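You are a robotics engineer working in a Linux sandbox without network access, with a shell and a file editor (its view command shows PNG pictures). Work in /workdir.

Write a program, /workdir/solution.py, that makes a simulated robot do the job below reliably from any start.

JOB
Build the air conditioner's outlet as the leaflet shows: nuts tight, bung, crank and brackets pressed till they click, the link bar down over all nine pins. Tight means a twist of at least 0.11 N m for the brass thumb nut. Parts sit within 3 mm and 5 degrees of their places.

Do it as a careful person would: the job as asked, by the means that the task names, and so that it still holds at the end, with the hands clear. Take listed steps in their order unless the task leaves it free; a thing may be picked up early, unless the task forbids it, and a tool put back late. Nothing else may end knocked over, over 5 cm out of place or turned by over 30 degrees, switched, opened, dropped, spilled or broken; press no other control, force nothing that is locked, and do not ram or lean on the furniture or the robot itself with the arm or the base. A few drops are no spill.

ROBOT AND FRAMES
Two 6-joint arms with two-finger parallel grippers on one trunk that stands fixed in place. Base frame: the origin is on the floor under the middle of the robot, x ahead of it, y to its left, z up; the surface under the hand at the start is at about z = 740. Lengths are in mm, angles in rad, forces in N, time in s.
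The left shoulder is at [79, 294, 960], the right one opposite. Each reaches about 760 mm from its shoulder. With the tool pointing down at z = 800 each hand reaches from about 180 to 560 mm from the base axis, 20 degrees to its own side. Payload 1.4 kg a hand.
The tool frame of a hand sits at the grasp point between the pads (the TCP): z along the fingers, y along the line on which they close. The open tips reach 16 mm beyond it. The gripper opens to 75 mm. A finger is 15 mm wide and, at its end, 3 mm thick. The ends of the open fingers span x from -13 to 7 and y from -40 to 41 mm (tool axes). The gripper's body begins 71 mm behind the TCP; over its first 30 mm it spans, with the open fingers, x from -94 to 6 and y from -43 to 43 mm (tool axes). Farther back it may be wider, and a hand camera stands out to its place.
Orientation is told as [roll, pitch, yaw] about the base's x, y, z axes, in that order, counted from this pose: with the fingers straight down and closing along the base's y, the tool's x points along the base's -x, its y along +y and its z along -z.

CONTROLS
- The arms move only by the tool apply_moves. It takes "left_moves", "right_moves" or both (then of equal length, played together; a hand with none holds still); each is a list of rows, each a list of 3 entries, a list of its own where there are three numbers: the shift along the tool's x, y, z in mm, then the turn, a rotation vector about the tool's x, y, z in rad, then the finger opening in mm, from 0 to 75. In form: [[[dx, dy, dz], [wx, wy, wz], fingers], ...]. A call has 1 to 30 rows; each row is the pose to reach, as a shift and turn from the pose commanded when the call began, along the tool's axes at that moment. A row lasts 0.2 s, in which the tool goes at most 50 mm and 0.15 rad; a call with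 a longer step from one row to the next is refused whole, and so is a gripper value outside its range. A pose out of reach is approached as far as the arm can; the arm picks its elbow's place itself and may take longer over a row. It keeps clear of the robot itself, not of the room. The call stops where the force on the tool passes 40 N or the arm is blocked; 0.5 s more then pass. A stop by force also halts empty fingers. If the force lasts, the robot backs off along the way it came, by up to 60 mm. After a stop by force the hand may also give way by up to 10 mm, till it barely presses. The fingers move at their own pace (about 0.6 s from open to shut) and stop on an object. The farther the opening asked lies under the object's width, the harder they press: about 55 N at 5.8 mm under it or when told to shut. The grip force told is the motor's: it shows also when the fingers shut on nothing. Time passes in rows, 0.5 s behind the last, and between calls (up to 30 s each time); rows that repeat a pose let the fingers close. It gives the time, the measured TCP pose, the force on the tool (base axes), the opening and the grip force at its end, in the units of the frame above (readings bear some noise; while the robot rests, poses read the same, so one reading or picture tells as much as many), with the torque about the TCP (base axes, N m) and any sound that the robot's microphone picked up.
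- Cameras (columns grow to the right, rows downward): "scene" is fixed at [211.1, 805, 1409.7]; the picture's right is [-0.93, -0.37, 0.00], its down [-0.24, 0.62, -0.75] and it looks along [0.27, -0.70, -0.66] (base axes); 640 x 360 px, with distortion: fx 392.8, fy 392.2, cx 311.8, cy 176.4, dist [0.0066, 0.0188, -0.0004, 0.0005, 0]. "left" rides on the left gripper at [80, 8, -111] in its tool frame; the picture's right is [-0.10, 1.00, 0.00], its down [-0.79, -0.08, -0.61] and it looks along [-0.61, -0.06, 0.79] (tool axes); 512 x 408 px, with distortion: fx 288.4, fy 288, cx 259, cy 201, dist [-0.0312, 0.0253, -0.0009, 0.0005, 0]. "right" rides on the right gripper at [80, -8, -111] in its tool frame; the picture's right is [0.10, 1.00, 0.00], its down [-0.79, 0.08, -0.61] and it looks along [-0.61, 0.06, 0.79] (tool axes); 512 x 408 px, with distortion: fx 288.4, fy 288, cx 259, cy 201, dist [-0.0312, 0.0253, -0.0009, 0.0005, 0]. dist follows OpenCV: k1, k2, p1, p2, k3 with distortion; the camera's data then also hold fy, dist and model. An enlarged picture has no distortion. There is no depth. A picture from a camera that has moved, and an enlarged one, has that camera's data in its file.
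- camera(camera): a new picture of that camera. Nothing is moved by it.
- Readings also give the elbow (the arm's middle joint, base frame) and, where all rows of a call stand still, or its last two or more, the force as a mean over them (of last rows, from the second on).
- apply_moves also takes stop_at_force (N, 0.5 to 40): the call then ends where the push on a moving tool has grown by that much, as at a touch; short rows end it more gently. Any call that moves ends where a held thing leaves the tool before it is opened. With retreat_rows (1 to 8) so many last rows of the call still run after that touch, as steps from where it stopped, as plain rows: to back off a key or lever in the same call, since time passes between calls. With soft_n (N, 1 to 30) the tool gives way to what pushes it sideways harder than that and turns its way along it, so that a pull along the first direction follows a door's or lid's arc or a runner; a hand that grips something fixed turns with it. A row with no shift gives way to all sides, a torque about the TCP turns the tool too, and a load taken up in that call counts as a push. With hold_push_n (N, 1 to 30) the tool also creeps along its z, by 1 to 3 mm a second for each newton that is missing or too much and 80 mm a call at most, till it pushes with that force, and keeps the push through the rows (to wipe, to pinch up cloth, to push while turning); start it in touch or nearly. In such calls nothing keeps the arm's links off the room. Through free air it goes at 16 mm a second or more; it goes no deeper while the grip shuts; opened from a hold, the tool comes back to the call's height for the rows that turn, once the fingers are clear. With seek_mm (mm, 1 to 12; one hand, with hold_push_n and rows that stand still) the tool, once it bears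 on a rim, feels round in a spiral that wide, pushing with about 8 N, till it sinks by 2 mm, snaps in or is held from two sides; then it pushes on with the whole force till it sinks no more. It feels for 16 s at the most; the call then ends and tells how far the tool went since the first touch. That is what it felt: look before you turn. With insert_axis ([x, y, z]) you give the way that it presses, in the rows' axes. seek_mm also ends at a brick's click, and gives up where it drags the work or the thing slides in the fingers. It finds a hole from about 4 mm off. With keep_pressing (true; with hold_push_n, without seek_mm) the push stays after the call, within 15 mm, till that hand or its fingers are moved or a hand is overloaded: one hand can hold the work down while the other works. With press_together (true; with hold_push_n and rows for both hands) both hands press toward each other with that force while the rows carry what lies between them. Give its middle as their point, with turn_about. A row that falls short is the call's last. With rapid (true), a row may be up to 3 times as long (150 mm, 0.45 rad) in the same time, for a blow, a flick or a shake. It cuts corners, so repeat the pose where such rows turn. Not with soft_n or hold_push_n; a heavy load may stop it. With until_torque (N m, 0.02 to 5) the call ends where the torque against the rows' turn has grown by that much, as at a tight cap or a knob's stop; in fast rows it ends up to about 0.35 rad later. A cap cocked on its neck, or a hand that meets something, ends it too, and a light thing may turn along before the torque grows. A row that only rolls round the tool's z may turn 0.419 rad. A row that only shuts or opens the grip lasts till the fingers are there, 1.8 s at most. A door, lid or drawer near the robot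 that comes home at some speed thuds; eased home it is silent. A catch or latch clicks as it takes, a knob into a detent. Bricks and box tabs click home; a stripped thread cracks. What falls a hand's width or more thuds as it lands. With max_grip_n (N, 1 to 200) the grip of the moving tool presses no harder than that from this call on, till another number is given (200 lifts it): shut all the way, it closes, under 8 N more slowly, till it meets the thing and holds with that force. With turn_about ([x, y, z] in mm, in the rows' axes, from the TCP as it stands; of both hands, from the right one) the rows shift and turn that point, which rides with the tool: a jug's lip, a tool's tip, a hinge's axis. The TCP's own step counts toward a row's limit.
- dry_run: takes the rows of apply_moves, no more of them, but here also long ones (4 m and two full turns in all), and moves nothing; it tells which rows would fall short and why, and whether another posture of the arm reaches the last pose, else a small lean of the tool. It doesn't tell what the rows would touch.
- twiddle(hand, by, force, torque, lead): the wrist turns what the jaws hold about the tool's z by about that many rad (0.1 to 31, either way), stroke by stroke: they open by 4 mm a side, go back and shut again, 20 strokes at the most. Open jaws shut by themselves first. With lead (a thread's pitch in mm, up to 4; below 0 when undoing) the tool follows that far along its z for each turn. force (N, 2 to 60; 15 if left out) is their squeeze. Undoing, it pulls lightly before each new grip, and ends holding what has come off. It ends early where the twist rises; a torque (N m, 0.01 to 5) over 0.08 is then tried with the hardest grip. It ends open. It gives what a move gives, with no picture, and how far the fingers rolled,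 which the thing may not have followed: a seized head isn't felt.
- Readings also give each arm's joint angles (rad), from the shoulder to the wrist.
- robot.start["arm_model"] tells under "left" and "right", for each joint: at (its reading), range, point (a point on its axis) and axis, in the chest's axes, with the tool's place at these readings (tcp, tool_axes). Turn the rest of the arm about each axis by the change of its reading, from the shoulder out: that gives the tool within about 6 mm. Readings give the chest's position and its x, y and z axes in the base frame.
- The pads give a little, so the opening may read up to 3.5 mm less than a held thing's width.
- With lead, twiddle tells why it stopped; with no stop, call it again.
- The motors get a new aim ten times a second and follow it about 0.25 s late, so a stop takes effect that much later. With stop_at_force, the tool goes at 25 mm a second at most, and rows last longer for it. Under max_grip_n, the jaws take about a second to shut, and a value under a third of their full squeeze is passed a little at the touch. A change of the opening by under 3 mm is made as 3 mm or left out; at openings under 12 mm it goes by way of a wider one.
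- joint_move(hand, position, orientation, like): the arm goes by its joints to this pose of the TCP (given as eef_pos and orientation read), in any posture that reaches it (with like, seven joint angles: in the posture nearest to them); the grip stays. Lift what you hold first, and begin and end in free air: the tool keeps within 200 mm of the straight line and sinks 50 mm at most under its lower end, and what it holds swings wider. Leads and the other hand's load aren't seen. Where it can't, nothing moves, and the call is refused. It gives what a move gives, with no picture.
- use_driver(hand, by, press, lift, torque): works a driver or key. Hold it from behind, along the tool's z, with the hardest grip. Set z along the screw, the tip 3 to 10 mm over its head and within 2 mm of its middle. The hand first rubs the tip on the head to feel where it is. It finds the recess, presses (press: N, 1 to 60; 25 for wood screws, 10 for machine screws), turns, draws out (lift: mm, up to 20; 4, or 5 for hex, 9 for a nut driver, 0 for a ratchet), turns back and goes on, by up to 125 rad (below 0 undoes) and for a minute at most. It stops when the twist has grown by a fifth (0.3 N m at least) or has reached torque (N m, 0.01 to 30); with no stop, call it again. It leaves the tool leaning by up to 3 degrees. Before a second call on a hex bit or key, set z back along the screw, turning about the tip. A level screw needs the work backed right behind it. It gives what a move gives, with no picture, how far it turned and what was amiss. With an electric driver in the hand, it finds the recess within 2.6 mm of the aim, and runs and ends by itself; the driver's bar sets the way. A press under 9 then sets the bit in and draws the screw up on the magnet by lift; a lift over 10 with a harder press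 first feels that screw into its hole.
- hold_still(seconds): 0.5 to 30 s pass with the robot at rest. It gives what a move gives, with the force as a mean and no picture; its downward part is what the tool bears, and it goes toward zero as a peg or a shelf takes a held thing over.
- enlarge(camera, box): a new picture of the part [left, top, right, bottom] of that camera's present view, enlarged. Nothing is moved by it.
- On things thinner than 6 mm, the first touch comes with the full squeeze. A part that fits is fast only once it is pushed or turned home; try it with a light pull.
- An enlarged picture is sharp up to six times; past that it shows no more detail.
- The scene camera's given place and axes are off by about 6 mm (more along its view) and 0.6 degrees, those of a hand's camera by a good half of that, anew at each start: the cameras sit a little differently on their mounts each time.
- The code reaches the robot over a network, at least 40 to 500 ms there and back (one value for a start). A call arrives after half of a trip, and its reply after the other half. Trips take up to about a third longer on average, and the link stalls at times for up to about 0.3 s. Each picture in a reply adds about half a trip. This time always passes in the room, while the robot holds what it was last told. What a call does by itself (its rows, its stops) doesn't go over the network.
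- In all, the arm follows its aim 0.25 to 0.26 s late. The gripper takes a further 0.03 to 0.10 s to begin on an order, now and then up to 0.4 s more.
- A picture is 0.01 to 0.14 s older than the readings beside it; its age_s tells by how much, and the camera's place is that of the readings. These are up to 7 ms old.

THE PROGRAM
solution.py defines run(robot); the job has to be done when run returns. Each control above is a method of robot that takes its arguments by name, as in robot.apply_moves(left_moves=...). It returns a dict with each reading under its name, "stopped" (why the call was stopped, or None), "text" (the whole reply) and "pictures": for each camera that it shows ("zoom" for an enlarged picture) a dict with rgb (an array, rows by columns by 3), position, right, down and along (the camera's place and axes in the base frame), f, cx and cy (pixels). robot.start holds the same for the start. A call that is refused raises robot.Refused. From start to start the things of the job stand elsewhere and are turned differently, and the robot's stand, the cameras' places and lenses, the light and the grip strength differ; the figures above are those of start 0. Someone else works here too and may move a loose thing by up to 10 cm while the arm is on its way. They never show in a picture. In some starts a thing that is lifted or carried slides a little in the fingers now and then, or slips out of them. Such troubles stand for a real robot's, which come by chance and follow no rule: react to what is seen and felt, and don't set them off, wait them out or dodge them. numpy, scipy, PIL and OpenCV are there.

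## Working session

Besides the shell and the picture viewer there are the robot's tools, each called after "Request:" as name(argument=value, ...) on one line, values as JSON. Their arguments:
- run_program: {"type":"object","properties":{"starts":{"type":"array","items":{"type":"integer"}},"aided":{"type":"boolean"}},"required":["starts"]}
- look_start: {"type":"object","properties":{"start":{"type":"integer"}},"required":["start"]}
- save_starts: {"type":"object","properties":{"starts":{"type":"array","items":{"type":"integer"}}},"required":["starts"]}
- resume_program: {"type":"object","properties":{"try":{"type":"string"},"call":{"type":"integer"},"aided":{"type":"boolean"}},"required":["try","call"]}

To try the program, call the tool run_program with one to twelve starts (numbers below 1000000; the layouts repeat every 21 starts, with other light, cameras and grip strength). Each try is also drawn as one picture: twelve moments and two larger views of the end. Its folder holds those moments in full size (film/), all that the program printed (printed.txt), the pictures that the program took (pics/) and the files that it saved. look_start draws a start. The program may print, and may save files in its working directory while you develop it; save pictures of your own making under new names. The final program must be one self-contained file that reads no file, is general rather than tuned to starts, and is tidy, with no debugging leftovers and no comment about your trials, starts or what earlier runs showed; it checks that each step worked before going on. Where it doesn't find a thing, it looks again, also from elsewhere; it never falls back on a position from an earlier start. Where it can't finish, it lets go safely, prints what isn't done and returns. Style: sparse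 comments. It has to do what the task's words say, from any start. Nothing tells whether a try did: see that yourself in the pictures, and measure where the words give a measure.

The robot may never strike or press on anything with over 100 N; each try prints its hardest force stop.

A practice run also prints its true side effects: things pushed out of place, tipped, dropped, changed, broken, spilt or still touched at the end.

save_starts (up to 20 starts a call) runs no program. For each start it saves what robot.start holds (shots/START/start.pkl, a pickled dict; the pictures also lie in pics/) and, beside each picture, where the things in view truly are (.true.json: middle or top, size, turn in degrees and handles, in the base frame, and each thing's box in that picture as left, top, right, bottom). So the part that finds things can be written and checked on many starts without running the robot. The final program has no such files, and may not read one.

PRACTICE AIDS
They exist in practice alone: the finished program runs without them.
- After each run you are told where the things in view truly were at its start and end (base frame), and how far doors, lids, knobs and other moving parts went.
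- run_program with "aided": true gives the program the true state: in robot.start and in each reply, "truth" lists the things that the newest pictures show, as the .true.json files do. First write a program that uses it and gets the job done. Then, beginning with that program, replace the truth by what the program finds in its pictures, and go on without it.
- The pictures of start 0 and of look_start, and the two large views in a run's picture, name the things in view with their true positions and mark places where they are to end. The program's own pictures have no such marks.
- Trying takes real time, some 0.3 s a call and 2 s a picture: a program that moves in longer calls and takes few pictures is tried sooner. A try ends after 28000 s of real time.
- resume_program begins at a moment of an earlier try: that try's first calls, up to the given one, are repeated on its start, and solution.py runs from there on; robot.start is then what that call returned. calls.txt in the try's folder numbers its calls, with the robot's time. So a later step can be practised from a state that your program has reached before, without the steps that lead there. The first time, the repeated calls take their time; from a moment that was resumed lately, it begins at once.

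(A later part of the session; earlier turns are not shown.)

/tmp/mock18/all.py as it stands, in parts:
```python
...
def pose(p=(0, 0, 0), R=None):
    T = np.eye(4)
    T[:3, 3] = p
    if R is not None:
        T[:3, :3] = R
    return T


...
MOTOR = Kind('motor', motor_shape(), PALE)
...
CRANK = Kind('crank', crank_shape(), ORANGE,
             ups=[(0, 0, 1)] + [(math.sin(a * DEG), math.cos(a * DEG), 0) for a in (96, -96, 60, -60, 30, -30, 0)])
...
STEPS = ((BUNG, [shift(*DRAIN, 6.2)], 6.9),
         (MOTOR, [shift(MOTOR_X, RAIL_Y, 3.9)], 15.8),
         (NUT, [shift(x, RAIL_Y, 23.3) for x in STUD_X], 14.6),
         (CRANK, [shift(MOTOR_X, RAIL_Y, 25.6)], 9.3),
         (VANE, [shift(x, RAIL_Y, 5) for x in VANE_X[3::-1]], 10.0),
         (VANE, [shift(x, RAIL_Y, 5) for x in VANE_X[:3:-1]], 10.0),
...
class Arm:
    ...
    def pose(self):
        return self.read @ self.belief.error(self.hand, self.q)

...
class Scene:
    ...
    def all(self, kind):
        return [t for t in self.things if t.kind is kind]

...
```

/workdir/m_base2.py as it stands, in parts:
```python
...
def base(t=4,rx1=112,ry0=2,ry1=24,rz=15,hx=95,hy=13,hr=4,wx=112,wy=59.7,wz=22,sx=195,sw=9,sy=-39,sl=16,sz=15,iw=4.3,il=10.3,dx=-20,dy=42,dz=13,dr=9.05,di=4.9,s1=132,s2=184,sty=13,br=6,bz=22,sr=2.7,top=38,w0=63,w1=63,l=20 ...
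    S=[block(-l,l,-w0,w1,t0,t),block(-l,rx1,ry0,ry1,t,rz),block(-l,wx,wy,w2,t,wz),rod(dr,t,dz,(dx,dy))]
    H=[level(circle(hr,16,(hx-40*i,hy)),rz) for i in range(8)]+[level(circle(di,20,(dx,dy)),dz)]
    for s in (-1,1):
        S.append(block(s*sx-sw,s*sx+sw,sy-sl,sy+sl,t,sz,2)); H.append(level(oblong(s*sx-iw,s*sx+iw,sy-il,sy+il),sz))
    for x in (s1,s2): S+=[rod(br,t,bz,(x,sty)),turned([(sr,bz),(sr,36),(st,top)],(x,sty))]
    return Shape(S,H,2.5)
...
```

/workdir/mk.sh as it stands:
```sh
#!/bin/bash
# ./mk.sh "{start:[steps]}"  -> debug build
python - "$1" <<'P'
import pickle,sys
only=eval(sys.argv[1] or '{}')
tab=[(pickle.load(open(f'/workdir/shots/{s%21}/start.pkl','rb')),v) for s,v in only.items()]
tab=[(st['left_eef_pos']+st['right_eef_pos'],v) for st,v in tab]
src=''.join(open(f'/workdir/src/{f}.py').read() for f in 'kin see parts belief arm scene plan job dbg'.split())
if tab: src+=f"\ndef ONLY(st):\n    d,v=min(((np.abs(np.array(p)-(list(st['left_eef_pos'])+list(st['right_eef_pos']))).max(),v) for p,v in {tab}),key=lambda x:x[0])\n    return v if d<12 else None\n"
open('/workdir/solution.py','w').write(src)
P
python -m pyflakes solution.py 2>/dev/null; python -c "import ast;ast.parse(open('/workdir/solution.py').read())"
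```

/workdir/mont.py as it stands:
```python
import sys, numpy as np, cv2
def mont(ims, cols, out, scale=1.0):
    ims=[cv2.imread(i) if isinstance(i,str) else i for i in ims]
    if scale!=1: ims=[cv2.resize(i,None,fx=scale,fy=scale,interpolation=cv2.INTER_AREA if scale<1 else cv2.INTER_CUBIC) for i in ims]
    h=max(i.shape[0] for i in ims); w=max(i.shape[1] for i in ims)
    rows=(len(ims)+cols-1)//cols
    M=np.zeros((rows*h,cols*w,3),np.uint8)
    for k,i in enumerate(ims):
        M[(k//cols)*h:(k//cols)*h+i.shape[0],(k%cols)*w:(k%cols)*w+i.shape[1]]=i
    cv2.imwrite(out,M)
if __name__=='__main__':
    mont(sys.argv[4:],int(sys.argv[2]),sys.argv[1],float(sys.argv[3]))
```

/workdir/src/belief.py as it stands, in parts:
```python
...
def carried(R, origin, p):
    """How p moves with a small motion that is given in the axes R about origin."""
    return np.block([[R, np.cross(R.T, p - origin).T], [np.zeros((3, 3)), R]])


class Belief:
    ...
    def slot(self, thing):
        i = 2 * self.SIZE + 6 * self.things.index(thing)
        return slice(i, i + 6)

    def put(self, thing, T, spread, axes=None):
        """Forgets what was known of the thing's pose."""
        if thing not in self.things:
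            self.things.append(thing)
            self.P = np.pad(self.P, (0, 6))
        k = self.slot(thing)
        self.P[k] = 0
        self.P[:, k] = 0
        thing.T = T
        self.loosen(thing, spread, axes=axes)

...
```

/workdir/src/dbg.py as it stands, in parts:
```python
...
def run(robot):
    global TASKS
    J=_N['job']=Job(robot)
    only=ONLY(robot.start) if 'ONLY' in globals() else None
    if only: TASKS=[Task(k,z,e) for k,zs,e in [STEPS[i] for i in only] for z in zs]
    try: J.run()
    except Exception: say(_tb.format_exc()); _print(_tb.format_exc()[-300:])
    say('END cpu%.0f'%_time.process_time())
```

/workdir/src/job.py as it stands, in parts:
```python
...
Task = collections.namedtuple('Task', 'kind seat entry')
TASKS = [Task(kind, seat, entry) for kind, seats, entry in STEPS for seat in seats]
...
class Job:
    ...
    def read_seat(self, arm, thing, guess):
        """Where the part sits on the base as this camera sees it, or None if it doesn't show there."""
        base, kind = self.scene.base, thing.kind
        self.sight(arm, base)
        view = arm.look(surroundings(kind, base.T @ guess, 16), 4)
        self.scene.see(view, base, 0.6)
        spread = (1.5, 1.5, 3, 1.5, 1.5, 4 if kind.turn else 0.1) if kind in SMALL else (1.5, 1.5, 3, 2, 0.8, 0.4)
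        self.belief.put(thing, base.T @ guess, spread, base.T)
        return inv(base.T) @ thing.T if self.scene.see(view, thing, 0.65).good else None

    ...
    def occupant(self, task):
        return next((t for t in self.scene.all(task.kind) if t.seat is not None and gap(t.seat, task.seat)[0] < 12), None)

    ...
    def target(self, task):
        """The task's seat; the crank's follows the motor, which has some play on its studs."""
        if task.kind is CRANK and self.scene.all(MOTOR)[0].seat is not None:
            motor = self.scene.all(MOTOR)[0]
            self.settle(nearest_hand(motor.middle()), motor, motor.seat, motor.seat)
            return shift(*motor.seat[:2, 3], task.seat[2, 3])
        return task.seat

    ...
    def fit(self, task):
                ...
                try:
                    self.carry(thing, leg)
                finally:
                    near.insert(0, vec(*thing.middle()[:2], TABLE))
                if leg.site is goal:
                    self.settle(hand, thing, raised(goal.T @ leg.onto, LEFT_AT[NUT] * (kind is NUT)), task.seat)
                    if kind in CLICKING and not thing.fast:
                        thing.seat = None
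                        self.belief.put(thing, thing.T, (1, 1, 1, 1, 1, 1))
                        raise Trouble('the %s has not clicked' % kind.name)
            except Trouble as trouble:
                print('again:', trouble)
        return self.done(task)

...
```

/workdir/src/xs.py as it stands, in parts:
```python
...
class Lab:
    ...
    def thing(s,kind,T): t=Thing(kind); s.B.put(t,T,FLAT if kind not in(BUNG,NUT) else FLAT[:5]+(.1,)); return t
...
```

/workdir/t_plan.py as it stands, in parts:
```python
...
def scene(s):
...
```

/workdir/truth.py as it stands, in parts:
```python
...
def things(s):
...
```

```bash
cd /workdir && grep -v "^ *[0-9]* c[0-9]*     " /tmp/mock18/out.txt | cut -c1-190 | head -90; echo ------; grep -v "^ *[0-9]* c[0-9]*     " /tmp/mock1/out.txt | cut -c1-190 | tail -90
```

```text
  10 c6 fingers left True [-1.1  3.3  1.3 -0.2 -0.   0. ]
  48 c31 fingers right True [-1.6 -2.  -0.6 -0.1  0.   0.1]
  78 c51   thing base [475.   99.8 739.9] y-90 t0 w0.78
  78 c51   thing louvre [338.4 100.3 758.5] y90 t0 w0.94
  78 c51   thing link bar [265.5 100.2 758. ] y-90 t0 w0.90
  78 c51   thing vane block [418.2 376.1 740. ] y175 t0 w0.90
  78 c51   thing parts block [ 400.7 -190.1  740. ] y-3 t0 w0.94
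  78 c51   thing rack [311.3 100.3 740.1] y90 t0 w0.80
  78 c51   thing leaflet [634.4 135.6 743.1] y-88 t1 w0.93
  78 c51   thing vane [228.8 293.4 740.3] y8 t0 w1.47
  78 c51   thing vane [297.4 362.9 745.3] y-96 t1 w1.42
  78 c51   thing vane [574.6 244.9 740.3] y-38 t1 w1.42
  78 c51   thing vane [230.1 445.2 740.1] y-29 t0 w1.42
  78 c51   thing vane [664.9 515.  740. ] y65 t1 w1.40
  78 c51   thing vane [345.4 495.5 740. ] y-142 t1 w1.38
  78 c51   thing vane [430.3 502.6 740.1] y33 t1 w1.34
  78 c51   thing vane [301.4 407.7 745. ] y-95 t1 w1.33
  78 c51   thing motor [ 369.4 -286.   739.9] y178 t0 w1.51
  78 c51   thing bracket [ 467.4 -276.9  746. ] y172 t90 w1.47
  78 c51   thing bracket [595.4 150.8 755.1] y-50 t90 w1.44
  78 c51   thing nut [384.4 -66.2 740.1] y-0 t0 w1.58
  78 c51   thing nut [ 310.5 -284.   740.2] y0 t0 w1.57
  78 c51   thing crank [ 521.4 -175.2  761.5] y110 t90 w1.49
  78 c51   thing bung [213.8  77.9 740.2] y0 t0 w1.63
  78 c51 FIT bung [-20.   42.    6.2] cpu42
  85 c55   examine bung True [213.9  77.7 740. ] y-0 t0 w1.55
  85 c55  carry bung left w17.0 cost4.7 from [214.9  77.7 765.5] y180 t0 to [517.1 120.6 771.6] y-90 t0 base
  97 c65  picked inhand [ 0.1  0.1  0.1 -0.1  0.1  0.1]
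  97 c65  place w 15.413938591279384 0
 105 c71    misfit [0.1 0.3] [-0.1 -0. ] F [array([0., 0., 0.])]
 107 c73    misfit [0.1 3.1] [-0.  -0.1] F [array([0. , 0. , 0.6])]
 108 c74  placed F [0.  0.  0.2]
 115 c82  measure bung [-22.6  35.9   4.8] [  -0.5    0.3 -179.9] ray [ 4.2 -0.2  9.1] base [478.5  97.6] -90.5
 115 c82    misfit [ 6.6 -1.3] [-2.6 -6.1] F []
 115 c82 PRINT again: the bung does not sit in its place
 121 c86  carry bung left w17.0 cost3.9 from [512.4 121.  771.6] y164 t19 to [518.8 117.7 773.3] y164 t20 base
 132 c96  picked inhand [-0.1  0.   0.3 -0.1  0.1  0. ]
 132 c96  place w 15.406956469386758 0
 138 c102    misfit [0.1 0.1] [0. 0.] F [array([0., 0., 0.])]
 140 c104    misfit [0.  3.3] [0. 0.] F [array([0. , 0. , 2.3])]
 141 c105  placed F [0.  0.  1.9]
 149 c114  measure bung None ray [-1.5 -5.8  8. ] base [478.9  97.7] -90.5
 151 c117  measure bung None ray [-1.6 -4.5  8.8] base [478.7  97.9] -90.5
 154 c120  measure bung [-17.9  52.    7.1] [  1.1  -0.6 179.9] ray [-5.3 -3.1  7.9] base [475.   98.9] -90.4
 154 c120    misfit [10.2  1. ] [ 2.1 10. ] F []
 154 c120 PRINT again: the bung does not sit in its place
 156 c123  carry bung left w17.0 cost6.7 from [519.9 115.3 771. ] y-179 t42 to [510.7 120.6 771.7] y165 t40 base
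 168 c133  picked inhand [-0.   0.   0.4 -0.  -0.1  0.1]
 168 c133  place w 15.40414723028252 0
 175 c140  place w 15.40414723028252 0
 186 c148 PRINT again: the base does not lie as it did
 188 c150   forget bung [393.2 151.3 954.1] y80 t30
 188 c150   forget bung [393.2 151.3 954.1] y80 t30
 188 c150 PRINT again: the bung is not where it seemed to be
 258 c193   thing base [474.6  99.3 740. ] y-90 t0 w0.78
 258 c193   thing louvre [338.   99.8 758.5] y90 t0 w0.94
 258 c193   thing link bar [265.1  99.8 758.1] y-90 t0 w0.90
 258 c193   thing vane block [417.9 375.6 740. ] y175 t0 w0.90
 258 c193   thing parts block [ 400.2 -190.6  740. ] y-3 t0 w0.94
 258 c193   thing rack [310.9  99.9 740.2] y90 t0 w0.80
 258 c193   thing leaflet [634.1 135.  743.1] y-88 t1 w0.93
 258 c193   thing vane [228.8 293.4 740.3] y8 t0 w1.47
 258 c193   thing vane [297.4 362.9 745.3] y-96 t1 w1.42
 258 c193   thing vane [574.6 244.9 740.3] y-38 t1 w1.42
 258 c193   thing vane [230.1 445.2 740.1] y-29 t0 w1.42
 258 c193   thing vane [664.9 515.  740. ] y65 t1 w1.40
 258 c193   thing vane [345.4 495.5 740. ] y-142 t1 w1.38
 258 c193   thing vane [430.3 502.6 740.1] y33 t1 w1.34
 258 c193   thing vane [301.4 407.7 745. ] y-95 t1 w1.33
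 258 c193   thing motor [ 369.4 -286.   739.9] y178 t0 w1.51
 258 c193   thing bracket [ 467.4 -276.9  746. ] y172 t90 w1.47
 258 c193   thing bracket [595.4 150.8 755.1] y-50 t90 w1.44
 258 c193   thing nut [384.4 -66.2 740.1] y-0 t0 w1.58
 258 c193   thing nut [ 310.5 -284.   740.2] y0 t0 w1.57
 258 c193   thing crank [ 521.4 -175.2  761.5] y110 t90 w1.49
 258 c193   thing bung [398.9 150.2 740.2] y-0 t0 w1.58
 265 c197   examine bung True [389.2 153.3 750.5] y-34 t84 w1.30
 265 c197  carry bung right w17.0 cost17.8 from [399.9 145.8 762.9] y156 t20 to [444.   70.  766.8] y-90 t20 table
 277 c201 PRINT again: the bung does not lie as it did
 282 c205   examine bung True [390.4 144.8 747.6] y-158 t83 w1.24
 282 c205  carry bung left w17.0 cost11.7 from [404.8 160.4 760.7] y-148 t27 to [482.7 342.8 777.6] y-120 t60 table
 293 c209 PRINT again: the bung does not lie as it did
 298 c213   examine bung True [389.3 153.2 750.2] y-63 t84 w1.31
 298 c213  carry bung left w17.0 cost17.8 from [403.3 148.4 763.1] y161 t4 to [488.  347.5 777.8] y90 t10 table
 309 c223  picked inhand [ 1.3 -0.2  0.5  0.7 -9.2 -0.1]
 309 c223  place w 15.873736999818517 0
 318 c228  placed F [0. 0. 0.]
 325 c233   examine bung True [484.  358.5 762. ] y-67 t81 w1.24
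 325 c233  carry bung left w17.0 cost17.2 from [495.6 348.2 774.1] y138 t1 to [488.  347.5 777.8] y90 t10 table
 328 c235 PRINT again: the bung does not lie as it did
------
 699 c485   thing vane [190.5 380.9 740. ] y50 t1 w1.42
 699 c485   thing vane [258.4 513.4 740.2] y-168 t0 w1.39
 699 c485   thing vane [484.2 289.7 745.6] y-90 t1 w1.47
 699 c485   thing vane [606.7 368.3 740.1] y-115 t0 w1.35
 699 c485   thing vane [484.3 249.8 745.7] y-90 t1 w1.44
 699 c485   thing vane [484.5 209.8 745.7] y-90 t0 w1.15
 699 c485   thing motor [ 587.4 -142.6  740.2] y-120 t0 w1.54
 699 c485   thing nut [ 477.4 -180.8  755. ] y-0 t0 w1.63
 699 c485   thing nut [ 307.8 -151.2  755.1] y-0 t0 w1.63
 699 c485   thing crank [185.4 -67.6 746.6] y-42 t90 w1.47
 699 c485   thing bung [ 395.  -273.7  740.2] y-0 t0 w1.63
 699 c485 FITTED bracket False base [471.4 104.7 740. ] y-90 t0
 699 c485 PRINT not done: bracket
 699 c485 FIT louvre [  0.  -39.   27.5] cpu155
 704 c487  carry louvre left w42.0 cost3.0 from [351.7 115.9 771.8] y92 t10 to [432.4 105.9 781. ] y90 t10 base
 716 c497  picked inhand [ 0.   0.  -0.  -0.  -0.1 -0. ]
 716 c497  place w 40.41119861626757 0
 724 c504  place w 40.41119861626757 0
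 733 c509  placed F [0.  0.  5.1]
 736 c511 PRINT again: the base does not lie as it did
 740 c514  carry louvre left w42.0 cost3.0 from [351.5 114.6 770.8] y92 t10 to [432.2 106.  781. ] y90 t10 base
 752 c524  picked inhand [-0.  -0.   0.1 -0.1 -0.1 -0. ]
 752 c524  place w 40.40890514587466 0
 760 c531  place w 40.40890514587466 0
 769 c536  placed F [0.  0.  9.5]
 772 c538 PRINT again: the base does not lie as it did
 776 c541  carry louvre left w42.0 cost3.0 from [351.3 113.1 770.4] y92 t10 to [432.1 106.  781. ] y90 t10 base
 788 c551  picked inhand [ 0.   0.  -0.1 -0.  -0.  -0. ]
 788 c551  place w 40.407728053978 0
 796 c558  place w 40.407728053978 0
 805 c563  placed F [ 0.   0.  12.1]
 809 c565 PRINT again: the base does not lie as it did
 812 c568  carry louvre left w42.0 cost3.0 from [351.1 111.3 770.6] y91 t11 to [432.3 106.  781. ] y90 t10 base
 825 c578  picked inhand [-0.   0.  -0.1 -0.  -0.  -0. ]
 825 c578  place w 40.40826336420972 0
 832 c585  place w 40.40826336420972 0
 841 c590  placed F [ 0.   0.  10.7]
 845 c592 PRINT again: the base does not lie as it did
 849 c595  carry louvre left w42.0 cost3.0 from [350.8 110.  770.6] y91 t11 to [432.1 106.  780.9] y90 t10 base
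 861 c605  picked inhand [-0.  0. -0. -0. -0. -0.]
 861 c605  place w 40.4080842621314 0
 868 c612  place w 40.4080842621314 0
 878 c617  placed F [ 0.   0.  10.5]
 881 c619 PRINT again: the base does not lie as it did
 885 c622  carry louvre left w42.0 cost3.0 from [350.7 108.  770.7] y91 t11 to [432.3 105.9 780.9] y90 t10 base
 897 c632  picked inhand [-0.   0.   0.1 -0.1 -0.   0. ]
 897 c632  place w 40.405474803236224 0
 905 c639  place w 40.405474803236224 0
 914 c644  placed F [0.  0.  9.3]
 917 c646 PRINT again: the base does not lie as it did
 921 c649  carry louvre left w42.0 cost3.0 from [350.5 106.7 770.8] y91 t12 to [432.2 106.  781. ] y90 t10 base
 933 c659  picked inhand [-0.1  0.   0.  -0.1  0.   0. ]
 933 c659  place w 40.40641109276123 0
 941 c666  place w 40.40641109276123 0
 950 c671  placed F [0.  0.  9.4]
 954 c673 PRINT again: the base does not lie as it did
 957 c676  carry louvre left w42.0 cost3.0 from [350.1 106.  771. ] y90 t13 to [432.1 106.  781. ] y90 t10 base
 970 c686  picked inhand [-0.1 -0.   0.2 -0.1 -0.   0. ]
 970 c686  place w 40.41010227734558 0
 977 c693  place w 40.41010227734558 0
 987 c698  placed F [0.  0.  7.4]
 990 c700 PRINT again: the base does not lie as it did
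 994 c703  carry louvre left w42.0 cost3.0 from [349.9 104.8 771. ] y90 t13 to [432.2 105.9 781. ] y90 t10 base
1006 c713  picked inhand [ 0.  0. -0. -0. -0. -0.]
1006 c713  place w 40.411604742887576 0
1014 c720  place w 40.411604742887576 0
1023 c725  placed F [0. 0. 8.]
1026 c727 PRINT again: the base does not lie as it did
1030 c730  carry louvre left w42.0 cost3.4 from [349.7 100.  772.5] y91 t10 to [432.2 103.  782.7] y90 t5 base
1043 c740  picked inhand [-0.   0.   0.  -0.1 -0.1 -0. ]
1043 c740  place w 40.40100628446709 0
1050 c747  place w 40.40100628446709 0
1059 c752  placed F [0.  0.  8.3]
1063 c754 PRINT again: the base does not lie as it did
1067 c757  carry louvre left w42.0 cost3.3 from [349.2 115.6 771.2] y91 t11 to [432.3 119.8 781. ] y90 t5 base
1079 c767  picked inhand [-0.1  0.   0.1 -0.1 -0.   0. ]
1079 c767  place w 40.40261084697358 0
1087 c774  place w 40.40261084697358 0
1096 c779  placed F [0.  0.  7.4]
1099 c781 PRINT again: the base does not lie as it did
1103 c784  carry louvre left w42.0 cost3.4 from [349.2  98.  772.9] y91 t12 to [432.3 102.9 782.7] y90 t5 base
1115 c794  picked inhand [-0.   0.   0.  -0.1 -0.   0. ]
1115 c794  place w 40.40311136760065 0
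1123 c801  place w 40.40311136760065 0
1132 c806  placed F [0.  0.  6.5]
1136 c808 PRINT again: the base does not lie as it did
1136 c808 FITTED louvre False base [471.4 104.7 740. ] y-90 t0
1136 c808 PRINT not done: louvre
1141 c810 END cpu536
1141 c810 TRUE [('link bar', [0.0, 0.0, 0.0, 0.2, -0.7, 0.0]), ('vane', [0.0, 0.6, 0.0, 0.0, -0.2, 0.2]), ('vane', [0.1, 0.8, 0.0, 0.2, -0.2, 0.1]), ('vane', [0.1, 0.7, 0.0, 0.1, -0.2, 0.2])
```

```bash
cd /workdir && sed -n '/ 97 c65  picked/,/ 115 c82 PRINT/p' /tmp/mock18/out.txt | cut -c1-170; grep -n -B6 -m2 "the base does not lie" /tmp/mock1/out.txt | cut -c1-170; grep -c . /tmp/mock1/out.txt; grep "PRINT\|FITTED" /tmp/mock1/out.txt | cut -c1-120 | head -40
```

```text
  97 c65  picked inhand [ 0.1  0.1  0.1 -0.1  0.1  0.1]
  97 c65  place w 15.413938591279384 0
 102 c67       trim [ 0.  0. -0.] 0.0
 102 c68     v33 see base 0.70/149 s0 [ 0.2 -0.7  0.   0.  -0.1 -0. ] 
 102 c69     v34 see base 0.60/130 s1 [-0.   0.  -0.3 -0.   0.  -0. ] 
 102 c69     v34 held bung 1.00/28 s0 [ 0.1  0.  -0.2 -0.   0.1  0. ] 
 105 c70       trim [0. 0. 0.] 0.0
 105 c71     v35 see base 0.60/92 s1 [ 0.1  0.  -0.3 -0.   0.  -0. ] 
 105 c71     v35 held bung 0.98/30 s0 [ 0.1  0.  -0.1 -0.   0.   0. ] 
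 105 c71    misfit [0.1 0.3] [-0.1 -0. ] F [array([0., 0., 0.])]
 107 c73     v36 see base 0.71/58 s0 [ 0.   0.1 -0.2  0.1 -0.   0. ] 
 107 c73     v36 held bung 1.00/31 s0 [-0.   0.  -0.  -0.   0.1  0. ] 
 107 c73    misfit [0.1 3.1] [-0.  -0.1] F [array([0. , 0. , 0.6])]
 108 c74  placed F [0.  0.  0.2]
 109 c75     ! l F [0. 0. 0.] M [0, 0, 0] z770.3 w 15.413938591279384
 110 c76     ! l F [ 0.   0.  31.5] M [0, 0, 0] z766.6 w 15.413938591279384
 111 c77     ! l F [ 0.   0.  64.7] M [0, 0, 0] z763.4 w 15.413938591279384
 112 c78     ! l F [0.  0.  2.2] M [0, 0, 0] z769.5 w 15.413938591279384
 115 c81     v37 see base 0.72/132 s0 [-0.  -0.   0.2  0.  -0.   0. ] 
 115 c82     v38 see base 0.61/96 s0 [-0.  -0.  -0.1 -0.  -0.  -0. ] 
 115 c82     v38 see bung 1.00/43 s8 [-6.   2.8 -1.7  0.4  0.7  0.1] 
 115 c82  measure bung [-22.6  35.9   4.8] [  -0.5    0.3 -179.9] ray [ 4.2 -0.2  9.1] base [478.5  97.6] -90.5
 115 c82    misfit [ 6.6 -1.3] [-2.6 -6.1] F []
 115 c82 PRINT again: the bung does not sit in its place
544- 724 c504     v218 held louvre 0.75/69 s0 [-0.  0.  0. -0.  0. -0.] 
545- 724 c504  place w 40.41119861626757 0
546- 728 c506       trim [ 0. -0.  0.] 0.0
547- 728 c507     v219 held louvre 1.00/71 s0 [-0.  0. -0.  0. -0. -0.] 
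548- 731 c508       trim [ 0. -0.  0.] 0.0
549- 733 c509  placed F [0.  0.  5.1]
550: 736 c511 PRINT again: the base does not lie as it did
--
568- 760 c531     v227 held louvre 0.73/69 s0 [-0.  0.  0. -0. -0. -0.] 
569- 760 c531  place w 40.40890514587466 0
570- 764 c533       trim [ 0. -0. -0.] 0.0
571- 764 c534     v228 held louvre 1.00/71 s0 [-0. -0. -0.  0. -0.  0.] 
572- 767 c535       trim [ 0. -0. -0.] 0.0
573- 769 c536  placed F [0.  0.  9.5]
574: 772 c538 PRINT again: the base does not lie as it did
828
 112 c78 FITTED vane True base [472.3 104.7 739.9] y-90 t0
 144 c105 FITTED vane True base [472.2 104.6 739.9] y-90 t0
 180 c133 FITTED vane True base [472.4 104.5 739.9] y-90 t0
 215 c161 FITTED vane True base [472.5 104.5 739.9] y-90 t0
 246 c187 FITTED link bar True base [472.  104.8 739.9] y-90 t0
 343 c251 PRINT again: the bracket does not sit in its place
 351 c259 PRINT again: the bracket is not where it seemed to be
 473 c344 PRINT again: the bracket does not sit in its place
 481 c352 PRINT again: the bracket is not where it seemed to be
 559 c400 PRINT again: the bracket is not where it seemed to be
 631 c444 FITTED bracket False base [471.4 104.7 740. ] y-90 t0
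 631 c444 PRINT not done: bracket
 699 c485 FITTED bracket False base [471.4 104.7 740. ] y-90 t0
 699 c485 PRINT not done: bracket
 736 c511 PRINT again: the base does not lie as it did
 772 c538 PRINT again: the base does not lie as it did
 809 c565 PRINT again: the base does not lie as it did
 845 c592 PRINT again: the base does not lie as it did
 881 c619 PRINT again: the base does not lie as it did
 917 c646 PRINT again: the base does not lie as it did
 954 c673 PRINT again: the base does not lie as it did
 990 c700 PRINT again: the base does not lie as it did
1026 c727 PRINT again: the base does not lie as it did
1063 c754 PRINT again: the base does not lie as it did
1099 c781 PRINT again: the base does not lie as it did
1136 c808 PRINT again: the base does not lie as it did
1136 c808 FITTED louvre False base [471.4 104.7 740. ] y-90 t0
1136 c808 PRINT not done: louvre
```

```bash
cd /workdir && python - <<'P'
import re
s=open('src/belief.py').read()
s=s.replace('''    def put(self, thing, T, spread, axes=None):
        """Forgets what was known of the thing's pose."""
        if thing not in self.things:
            self.things.append(thing)
            self.P = np.pad(self.P, (0, 6))
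        k = self.slot(thing)
        self.P[k] = 0
        self.P[:, k] = 0
        thing.T = T
''','''    def put(self, thing, T, spread, axes=None, on=None):
        """Forgets what was known of the thing's pose; with on, the new one is known from that thing's."""
        if thing not in self.things:
            self.things.append(thing)
            self.P = np.pad(self.P, (0, 6))
        k, F = self.slot(thing), np.eye(len(self.P))
        F[k] = 0
        if on:
            F[k, self.slot(on)] = carried(np.eye(3), on.T[:3, 3], T[:3, 3])
        self.P = F @ self.P @ F.T
        thing.T = T
''')
open('src/belief.py','w').write(s)
s=open('src/job.py').read()
s=s.replace("self.belief.put(thing, base.T @ guess, spread, base.T)","self.belief.put(thing, base.T @ guess, spread, base.T, base)")
s=s.replace('''        if task.kind is CRANK and self.scene.all(MOTOR)[0].seat is not None:
            motor = self.scene.all(MOTOR)[0]
''','''        motor = self.occupant(TASKS[1])
        if task.kind is CRANK and motor:
''')
s=s.replace("self.belief.put(thing, thing.T, (1, 1, 1, 1, 1, 1))","self.belief.put(thing, thing.T, (1, 1, 1, 1, 1, 1), on=self.scene.base)")
open('src/job.py','w').write(s)
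s=open('src/dbg.py').read()
s=s.replace("    global TASKS\n","").replace("    if only: TASKS=[Task(k,z,e) for k,zs,e in [STEPS[i] for i in only] for z in zs]\n","""    if only:
        keep=[id(z) for i in only for z in STEPS[i][1]]; fit0=J.fit; J.fit=lambda t: fit0(t) if id(t.seat) in keep else True
""")
open('src/dbg.py','w').write(s)
P
./mk.sh "{0:[0,1,2,3],9:[0,1,2,3],13:[4,5,6],16:[7,8]}"
```

```text
(no output)
```

Request:
run_program(starts=[0,9,13,16])

```text
start 0: the program ran to its end; ended at 2382 s after 1274 calls; force stops 0; side effects: none; picture: runs/021_start0/film.png
truly, at the start (base frame, mm): air outlet base middle [519.0, 47.0, 759.0], turned -87.0 degrees; vane middle [681.0, 448.0, 774.0], turned 61.0 degrees; vane middle [334.0, 307.0, 778.0], turned -87.0 degrees; vane middle [277.0, 450.0, 774.0], turned 156.0 degrees; vane middle [384.0, 417.0, 774.0], turned -97.0 degrees; vane middle [476.0, 422.0, 774.0], turned 94.0 degrees; vane middle [270.0, 368.0, 774.0], turned 17.0 degrees; vane middle [572.0, 362.0, 778.0], turned -87.0 degrees; vane middle [730.0, 205.0, 774.0], turned 142.0 degrees; swing motor middle [297.0, -333.0, 755.0], turned -46.0 degrees; link bar middle [306.0, 65.0, 763.0], turned -94.0 degrees; louvre middle [378.0, 60.0, 763.0], turned -94.0 degrees; drain bung middle [480.0, -325.0, 749.0], turned 137.0 degrees; brass thumb nut middle [250.0, 75.0, 747.0], turned -150.0 degrees; brass thumb nut middle [623.0, -145.0, 747.0], turned 91.0 degrees; louvre bracket middle [627.0, -97.0, 746.0], turned -72.0 degrees
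truly, at the end (base frame, mm): air outlet base middle [511.0, 76.0, 759.0], turned -108.0 degrees; vane middle [681.0, 448.0, 774.0], turned 61.0 degrees; vane middle [277.0, 450.0, 774.0], turned 156.0 degrees; vane middle [384.0, 417.0, 774.0], turned -97.0 degrees; vane middle [476.0, 422.0, 774.0], turned 94.0 degrees; vane middle [270.0, 368.0, 774.0], turned 17.0 degrees; vane middle [572.0, 362.0, 778.0], turned -87.0 degrees; vane middle [730.0, 205.0, 774.0], turned 142.0 degrees; swing motor middle [474.0, -78.0, 759.0], turned -108.0 degrees; link bar middle [299.0, 69.0, 763.0], turned -96.0 degrees; louvre middle [371.0, 61.0, 763.0], turned -96.0 degrees; drain bung middle [557.0, 83.0, 759.0], turned 20.0 degrees; brass thumb nut middle [482.0, -53.0, 770.0], turned -92.0 degrees; brass thumb nut middle [466.0, -102.0, 770.0], turned 79.0 degrees; louvre bracket middle [607.0, -339.0, 746.0], turned 165.0 degrees; louvre bracket middle [627.0, -97.0, 746.0], turned -72.0 degrees
again: the bung does not go in
again: the bung does not go in
again: the bung does not go in
again: the bung has left the fingers
again: the bung does not lie as it did
again: no grip reaches the bung and its place
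again: no grip reaches the bung and its place
again: no grip reaches the bung and its place
again: no grip reaches the bung and its place
again: the bung does not lie as it did
again: no grip reaches the bung and its place
again: no grip reaches the bung and its place
not done: bung
again: the nut does not go in
again: the crank does not lie as it did
again: the crank does not lie as it did

start 9: the program ran to its end; ended at 3765 s after 2575 calls; force stops 14, the hardest at 43 N; side effects: none; picture: runs/021_start9/film.png
truly, at the start (base frame, mm): air outlet base middle [509.0, 117.0, 759.0], turned -90.0 degrees; vane middle [510.0, 530.0, 774.0], turned -155.0 degrees; vane middle [435.0, 524.0, 774.0], turned -8.0 degrees; vane middle [355.0, 547.0, 774.0], turned 132.0 degrees; vane middle [694.0, 414.0, 774.0], turned -8.0 degrees; vane middle [488.0, 416.0, 778.0], turned -91.0 degrees; vane middle [588.0, 510.0, 774.0], turned -103.0 degrees; vane middle [568.0, 414.0, 778.0], turned -91.0 degrees; vane middle [567.0, 370.0, 778.0], turned -91.0 degrees; swing motor middle [674.0, -161.0, 755.0], turned -125.0 degrees; link bar middle [287.0, 71.0, 763.0], turned -92.0 degrees; louvre middle [360.0, 69.0, 763.0], turned -92.0 degrees; drain bung middle [251.0, -218.0, 749.0], turned 37.0 degrees; brass thumb nut middle [620.0, -40.0, 747.0], turned 145.0 degrees; brass thumb nut middle [532.0, -310.0, 747.0], turned 175.0 degrees; louvre bracket middle [475.0, -123.0, 746.0], turned 177.0 degrees
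truly, at the end (base frame, mm): air outlet base middle [516.0, 83.0, 759.0], turned -87.0 degrees; vane middle [510.0, 530.0, 774.0], turned -155.0 degrees; vane middle [435.0, 524.0, 774.0], turned -8.0 degrees; vane middle [355.0, 547.0, 774.0], turned 132.0 degrees; vane middle [694.0, 414.0, 774.0], turned -8.0 degrees; vane middle [488.0, 416.0, 778.0], turned -91.0 degrees; vane middle [588.0, 510.0, 774.0], turned -103.0 degrees; vane middle [568.0, 414.0, 778.0], turned -91.0 degrees; vane middle [567.0, 370.0, 778.0], turned -91.0 degrees; swing motor middle [674.0, -161.0, 755.0], turned -125.0 degrees; louvre middle [360.0, 69.0, 763.0], turned -92.0 degrees; drain bung middle [540.0, 103.0, 762.0], turned 91.0 degrees; brass thumb nut middle [537.0, -100.0, 770.0], turned 73.0 degrees; brass thumb nut middle [535.0, -49.0, 770.0], turned 109.0 degrees; louvre bracket middle [475.0, -140.0, 746.0], turned -177.0 degrees; louvre bracket middle [300.0, -300.0, 746.0], turned -24.0 degrees
again: the bung does not go in
again: the base does not lie as it did
again: the base does not lie as it did
again: the base does not lie as it did
again: the base does not lie as it did
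again: the bung has not clicked
again: the base does not lie as it did
again: the bung does not lie as it did
again: the bung does not sit in its place
again: no grip reaches the bung and its place
again: no grip reaches the bung and its place
again: no grip reaches the bung and its place
not done: bung
again: the motor is not where it seemed to be
again: the motor is not where it seemed to be
again: the motor is not where it seemed to be
again: the motor is not where it seemed to be
again: the motor is not where it seemed to be
again: the motor is not where it seemed to be
again: the motor is not where it seemed to be
again: the motor is not where it seemed to be
again: the motor is not where it seemed to be
again: the motor is not where it seemed to be
again: the motor is not where it seemed to be
again: the motor is not where it seemed to be
not done: motor
again: the nut is not where it seemed to be
again: the crank does not sit in its place
again: the crank does not sit in its place
again: the crank does not sit in its place
again: the crank does not sit in its place
again: the crank does not sit in its place
again: the crank does not sit in its place
again: the crank does not sit in its place
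again: the crank does not sit in its place
again: the crank does not sit in its place
again: the crank does not sit in its place
again: the crank does not sit in its place
again: the crank does not sit in its place
not done: crank

start 13: the program ran to its end; ended at 1894 s after 952 calls; force stops 0; side effects: none; picture: runs/021_start13/film.png
truly, at the start (base frame, mm): air outlet base middle [504.0, -15.0, 759.0], turned -90.0 degrees; vane middle [315.0, 434.0, 774.0], turned -170.0 degrees; vane middle [261.0, 322.0, 774.0], turned -18.0 degrees; vane middle [407.0, 312.0, 778.0], turned -90.0 degrees; vane middle [261.0, 211.0, 774.0], turned 102.0 degrees; vane middle [697.0, 334.0, 774.0], turned -127.0 degrees; vane middle [506.0, 399.0, 774.0], turned 108.0 degrees; vane middle [360.0, 405.0, 774.0], turned 159.0 degrees; vane middle [631.0, 76.0, 774.0], turned -6.0 degrees; swing motor middle [716.0, -298.0, 755.0], turned 61.0 degrees; link bar middle [313.0, 20.0, 763.0], turned -90.0 degrees; louvre middle [386.0, 20.0, 763.0], turned -90.0 degrees; drain bung middle [636.0, -237.0, 749.0], turned -63.0 degrees; brass thumb nut middle [541.0, -386.0, 747.0], turned 122.0 degrees; brass thumb nut middle [273.0, -307.0, 747.0], turned -42.0 degrees; louvre bracket middle [257.0, -165.0, 746.0], turned 132.0 degrees
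truly, at the end (base frame, mm): air outlet base middle [504.0, -15.0, 759.0], turned -89.0 degrees; vane middle [515.0, 91.0, 778.0], turned -92.0 degrees; vane middle [515.0, 50.0, 778.0], turned -91.0 degrees; vane middle [516.0, -70.0, 778.0], turned -91.0 degrees; vane middle [517.0, -110.0, 778.0], turned -91.0 degrees; vane middle [516.0, -30.0, 778.0], turned -92.0 degrees; vane middle [631.0, 76.0, 774.0], turned -6.0 degrees; swing motor middle [716.0, -298.0, 755.0], turned 61.0 degrees; link bar middle [535.0, -2.0, 805.0], turned -90.0 degrees; louvre middle [386.0, 20.0, 763.0], turned -90.0 degrees; drain bung middle [636.0, -237.0, 749.0], turned -63.0 degrees; brass thumb nut middle [541.0, -386.0, 747.0], turned 122.0 degrees; brass thumb nut middle [273.0, -307.0, 747.0], turned -42.0 degrees; louvre bracket middle [257.0, -165.0, 746.0], turned 132.0 degrees; louvre bracket middle [318.0, -407.0, 746.0], turned -119.0 degrees; crank middle [459.0, -368.0, 746.0], turned 117.0 degrees
again: the vane is not where it seemed to be
again: the vane is not where it seemed to be
again: the vane is not where it seemed to be
again: the vane is not where it seemed to be
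again: the vane is not where it seemed to be
again: the vane is not where it seemed to be
again: the vane is not where it seemed to be
again: the vane is not where it seemed to be
again: the vane is not where it seemed to be
again: the vane is not where it seemed to be
again: the vane is not where it seemed to be
again: the vane is not where it seemed to be
again: the vane is not where it seemed to be
not done: vane

start 16: the program ran to its end; ended at 543 s after 227 calls; force stops 0; side effects: none; picture: runs/021_start16/film.png
truly, at the start (base frame, mm): air outlet base middle [516.0, 69.0, 759.0], turned -90.0 degrees; vane middle [252.0, 58.0, 774.0], turned 6.0 degrees; vane middle [319.0, 480.0, 774.0], turned 120.0 degrees; vane middle [407.0, 362.0, 778.0], turned -90.0 degrees; vane middle [382.0, 451.0, 774.0], turned 173.0 degrees; vane middle [472.0, 469.0, 774.0], turned -154.0 degrees; vane middle [487.0, 318.0, 778.0], turned -90.0 degrees; vane middle [660.0, 398.0, 774.0], turned -12.0 degrees; vane middle [667.0, 463.0, 774.0], turned 45.0 degrees; swing motor middle [365.0, -329.0, 755.0], turned -71.0 degrees; link bar middle [317.0, 70.0, 763.0], turned -90.0 degrees; louvre middle [390.0, 69.0, 763.0], turned -90.0 degrees; drain bung middle [444.0, -169.0, 749.0], turned -124.0 degrees; brass thumb nut middle [653.0, -284.0, 747.0], turned -17.0 degrees; louvre bracket middle [718.0, -298.0, 746.0], turned 138.0 degrees; louvre bracket middle [622.0, -46.0, 746.0], turned -122.0 degrees
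truly, at the end (base frame, mm): air outlet base middle [516.0, 69.0, 759.0], turned -90.0 degrees; vane middle [252.0, 58.0, 774.0], turned 6.0 degrees; vane middle [319.0, 480.0, 774.0], turned 120.0 degrees; vane middle [407.0, 362.0, 778.0], turned -90.0 degrees; vane middle [382.0, 451.0, 774.0], turned 173.0 degrees; vane middle [472.0, 469.0, 774.0], turned -154.0 degrees; vane middle [487.0, 318.0, 778.0], turned -90.0 degrees; vane middle [660.0, 398.0, 774.0], turned -12.0 degrees; vane middle [667.0, 463.0, 774.0], turned 45.0 degrees; swing motor middle [365.0, -329.0, 755.0], turned -71.0 degrees; link bar middle [317.0, 70.0, 763.0], turned -90.0 degrees; louvre middle [479.0, 67.0, 759.0], turned -90.0 degrees; brass thumb nut middle [653.0, -284.0, 747.0], turned -17.0 degrees; louvre bracket middle [718.0, -298.0, 746.0], turned 138.0 degrees; louvre bracket middle [564.0, -222.0, 762.0], turned -90.0 degrees; crank middle [256.0, -315.0, 746.0], turned -94.0 degrees
again: no grip reaches the bracket and its place
again: no grip reaches the bracket and its place
again: no grip reaches the bracket and its place
again: no grip reaches the bracket and its place
again: no grip reaches the bracket and its place
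again: no grip reaches the bracket and its place
again: no grip reaches the bracket and its place
again: no grip reaches the bracket and its place
again: no grip reaches the bracket and its place
again: no grip reaches the bracket and its place
again: no grip reaches the bracket and its place
again: no grip reaches the bracket and its place
not done: bracket
again: the bracket does not lie as it did
again: the bracket does not lie as it did
again: the bracket does not lie as it did
again: the bracket does not lie as it did
again: the bracket does not lie as it did
again: the bracket does not lie as it did
again: the bracket does not lie as it did
again: the bracket does not lie as it did
again: the bracket does not lie as it did
again: the bracket does not lie as it did
not done: bracket
```

```bash
cd /workdir; sed -n '/FIT bung/,$p' runs/021_start0/out.txt | cut -c1-160 | head -90
```

```text
  99 c51 FIT bung [-20.   42.    6.2] cpu23
 123 c52       trim [1.8 0.3 0.8] 0.4
 123 c53     v27 see parts block 0.88/105 s3 [-0.5  0.   1.9  0.2  0.1 -0.1] 
 123 c54     v28 see bung 0.98/65 s1 [ 0.   0.   1.2 -0.1  0.   0.2] 
 123 c54   examine bung True [ 476.2 -329.   740.1] y0 t0 w1.54
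 123 c54  carry bung right w17.0 cost5.9 from [ 474.5 -335.5  765.8] y-105 t40 to [551.3  60.4 771.6] y-147 t40 base
 129 c55       trim [ 0.7 -1.   0.4] 0.4
 129 c56     v29 see bung 0.82/68 s1 [-0.9 -0.3  0.4  0.3  0.4  0. ] 
 132 c57       trim [-0.7 -0.   0.5] 0.4
 132 c58     v30 see bung 0.79/74 s2 [0.3 0.  0.5 0.2 0.3 0. ] 
 135 c60     v31 see bung 0.80/95 s1 [ 0.2  0.3 -0.3  0.   0.4  0.1] 
 141 c64     v32 held bung 0.63/68 s2 [-0.2 -0.4  0.   0.8  0.5 -1.2] 
 141 c64  picked inhand [ 0.1 -0.  -0.1  0.3  0.2 -1.1]
 141 c64  place w 15.1 54.8
 148 c66       trim [-0.3  0.6  0.5] 0.2
 148 c67     v33 see base 0.98/211 s1 [-0.9  0.7 -0.4  0.1  0.1 -0.1] 
 148 c68     v34 see base 0.99/198 s0 [-0.1 -0.1  0.2  0.   0.1 -0. ] 
 148 c68     v34 held bung 0.76/36 s0 [-0.2  0.1  0.3 -0.2  0.2  0.2] 
 152 c69       trim [ 0.1 -0.4 -0.1] 0.3
 152 c70     v35 see base 0.98/133 s1 [-0.1  0.   0.2  0.  -0.   0. ] 
 152 c70     v35 held bung 0.76/48 s0 [-0.2  0.1  0.3 -0.2 -0.2  0.1] 
 152 c70    misfit [0.9 0.5] [-0.8 -0.3] F [array([0.4, 1.2, 1.3])]
 155 c71       trim [0.5 0.3 0. ] 0.2
 155 c72     v36 see base 0.59/139 s16 [-0.9 -0.1 -0.2 -0.  -0.1  0.1] BAD
 155 c72     v36 held bung 0.69/48 s1 [-0.2  0.1  0.3 -0.3 -0.1  0.1] 
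 155 c72    misfit [0.6 0.9] [-0.1  0.5] F [array([-8.1, -6.1,  1.7])]
 158 c74     v37 see base 0.97/120 s2 [-1.8  2.1 -0.4 -0.1  0.1  0.2] 
 158 c74     v37 held bung 0.69/51 s0 [-0.   0.1  0.  -0.3 -0.1  0.1] 
 158 c74    misfit [2.1 7. ] [ 1.8 -1.1] F [array([-4.1, -3.3,  2.4])]
 162 c76     v38 see base 0.97/123 s2 [ 0.1  2.3 -0.7 -0.1  0.2  0.1] 
 162 c76     v38 held bung 0.67/50 s0 [-0.1  0.1  0.1 -0.3 -0.1  0.1] 
 162 c76    misfit [2.7 7.1] [ 2.7 -0.2] F [array([-6.2, -5.2,  4.6])]
 164 c78     v39 see base 0.96/211 s4 [ 1.7  2.6  0.4  0.  -0.1  0.2] 
 167 c79       trim [-0.6 -0.8 -0.8] 0.2
 167 c80     v40 see base 0.97/129 s14 [-0.9  0.8  0.1  0.  -0.   0.1] 
 167 c80     v40 held bung 0.68/49 s1 [-0.   0.1  0.  -0.4 -0.1  0.1] 
 167 c80    misfit [ 1.8 -0.3] [-0.7 -1.7] F [array([ 3.6,  2.7, -2. ])]
 170 c81       trim [1.1 0.3 1.7] 0.2
 170 c82     v41 see base 0.98/146 s5 [-0.1 -0.2 -0.5 -0.1  0.2 -0. ] 
 170 c82     v41 held bung 0.72/46 s0 [-0.1  0.1  0.1 -0.2  0.   0.1] 
 170 c82    misfit [1.3 2.6] [0.8 1. ] F [array([-3.1, -1.4,  1. ])]
 173 c83       trim [-0.5 -1.3 -1.6] 0.2
 173 c84     v42 see base 0.98/124 s4 [ 0.4 -0.4  0.2 -0.  -0.  -0.1] 
 173 c84     v42 held bung 0.68/50 s0 [-0.1  0.   0.1 -0.2 -0.1  0.1] 
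 173 c84    misfit [ 1.5 -1.2] [-1.3 -0.7] F [array([-0.8, -1.4, -0.2])]
 176 c86     v43 see base 0.97/118 s0 [-1.1 -0.2 -0.6 -0.   0.1 -0. ] 
 176 c86     v43 held bung 0.70/51 s0 [-0.   0.   0.  -0.2  0.   0. ] 
 176 c86    misfit [1.1 6.2] [0.8 0.6] F [array([-3.9, -3.4,  2.1])]
 180 c88     v44 see base 0.96/116 s0 [ 0.4  0.5 -1.  -0.1  0.2 -0. ] 
 180 c88     v44 held bung 0.75/52 s0 [ 0.2  0.  -0.3 -0.3  0.   0.1] 
 180 c88    misfit [1.  5.2] [0.8 0.6] F [array([-3. , -4.2,  5.2])]
 183 c90     v45 see base 0.97/208 s22 [-4.7 -2.9  1.   0.1 -0.2 -0.1] 
 186 c91       trim [-3.1 -2.1 -4.8] 1.2
 186 c92     v46 see base 0.35/107 s9 [-0.9 -0.7 -1.2 -0.   0.2 -0.1] BAD
 186 c92     v46 held bung 0.81/54 s0 [-0.1  0.   0.1 -0.2 -0.   0. ] 
 186 c92    misfit [ 5.  -4.1] [-4.4 -2.1] F [array([ 4.3,  3.6, -1.4])]
 189 c93       trim [-3.6 -2.5 -4.2] 1.0
 189 c94     v47 see base 0.76/109 s21 [-1.6 -0.8 -1.8  0.   0.3 -0.1] 
 189 c94     v47 held bung 0.78/54 s0 [ 0.  -0.  -0.  -0.1  0.1 -0. ] 
 189 c94    misfit [ 3.9 -1.7] [-3.4 -1.9] F [array([-3.8, -2.3, -1.8])]
 192 c95       trim [-2.6 -1.5 -2.8] 0.8
 192 c96     v48 see base 0.76/114 s6 [-0.2  0.2 -0.5  0.   0.1 -0. ] 
 192 c96     v48 held bung 0.81/52 s0 [-0.   0.   0.  -0.2 -0.   0.1] 
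 192 c96    misfit [ 3.7 -1.8] [-3.3 -1.7] F [array([ 3.9,  2.8, -2.1])]
 195 c98     v49 see base 0.97/118 s0 [-0.6 -0.   0.8 -0.  -0.2 -0.1] 
 195 c98     v49 held bung 0.82/51 s0 [-0.1  0.   0.2 -0.1  0.   0. ] 
 195 c98    misfit [1.  5.5] [0.8 0.6] F [array([-5.4, -4.6,  2.3])]
 199 c100     v50 see base 0.97/120 s2 [ 2.   1.6  0.9 -0.  -0.1 -0. ] 
 199 c100     v50 held bung 0.81/49 s0 [-0.1  0.   0.1 -0.2  0.   0. ] 
 199 c100    misfit [1.3 5.1] [1.  0.7] F [array([-4. , -3.3,  1.2])]
 202 c102     v51 see base 0.92/206 s25 [-0.8  0.2  1.9  0.3 -0.2  0.4] 
 205 c103       trim [-2.2 -2.9 -4.4] 1.0
 205 c104     v52 see base 0.61/110 s11 [-1.  -0.6 -0.8 -0.   0.2 -0.1] 
 205 c104     v52 held bung 0.83/53 s0 [-0.   0.   0.  -0.1  0.  -0. ] 
 205 c104    misfit [ 3.2 -2.7] [-2.  -2.4] F [array([ 3.9,  2. , -3.3])]
 208 c105       trim [-2.2 -2.2 -3.5] 0.9
 208 c106     v53 see base 0.76/113 s7 [-0.2 -0.1 -0.7 -0.   0.2 -0. ] 
 208 c106     v53 held bung 0.78/52 s0 [-0.1  0.   0.1 -0.1 -0.1  0. ] 
 208 c106    misfit [ 3.5 -2.2] [-2.8 -2.2] F [array([ 0. , -0.1, -3.3])]
 211 c107       trim [-2.1 -2.1 -2.9] 0.7
 211 c108     v54 see base 0.78/116 s2 [ 0.   0.1 -0.2  0.   0.1 -0. ] 
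 211 c108     v54 held bung 0.79/51 s0 [-0.1  0.   0.1 -0.1  0.   0. ] 
 211 c108    misfit [ 3.6 -2.1] [-2.8 -2.2] F [array([ 0.8,  0.4, -2.8])]
 214 c110     v55 see base 0.95/117 s1 [-1.9 -0.   0.4 -0.1 -0.3 -0.1] 
 214 c110     v55 held bung 0.81/51 s0 [-0.   0.   0.1 -0.1 -0.   0. ] 
 214 c110    misfit [1.  5.5] [0.7 0.6] F [array([-3.8, -3.3,  1.4])]
 218 c112     v56 see base 1.00/117 s1 [ 0.3  2.3  0.5 -0.1 -0.2  0. ] 
 218 c112     v56 held bung 0.75/50 s0 [ 0.1 -0.  -0.1 -0.1  0.1  0. ] 
 218 c112    misfit [1.1 5.3] [0.9 0.7] F [array([-4.2, -4.7,  1.9])]
 220 c114     v57 see base 0.94/211 s40 [-0.7 -0.8  2.4  0.2 -0.4  0.1] 
```

```bash
cd /workdir && python mont.py v/a.jpg 3 1 runs/021_start0/v0{31,32,35,36,37,44}.jpg
```

```text
(no output)
```

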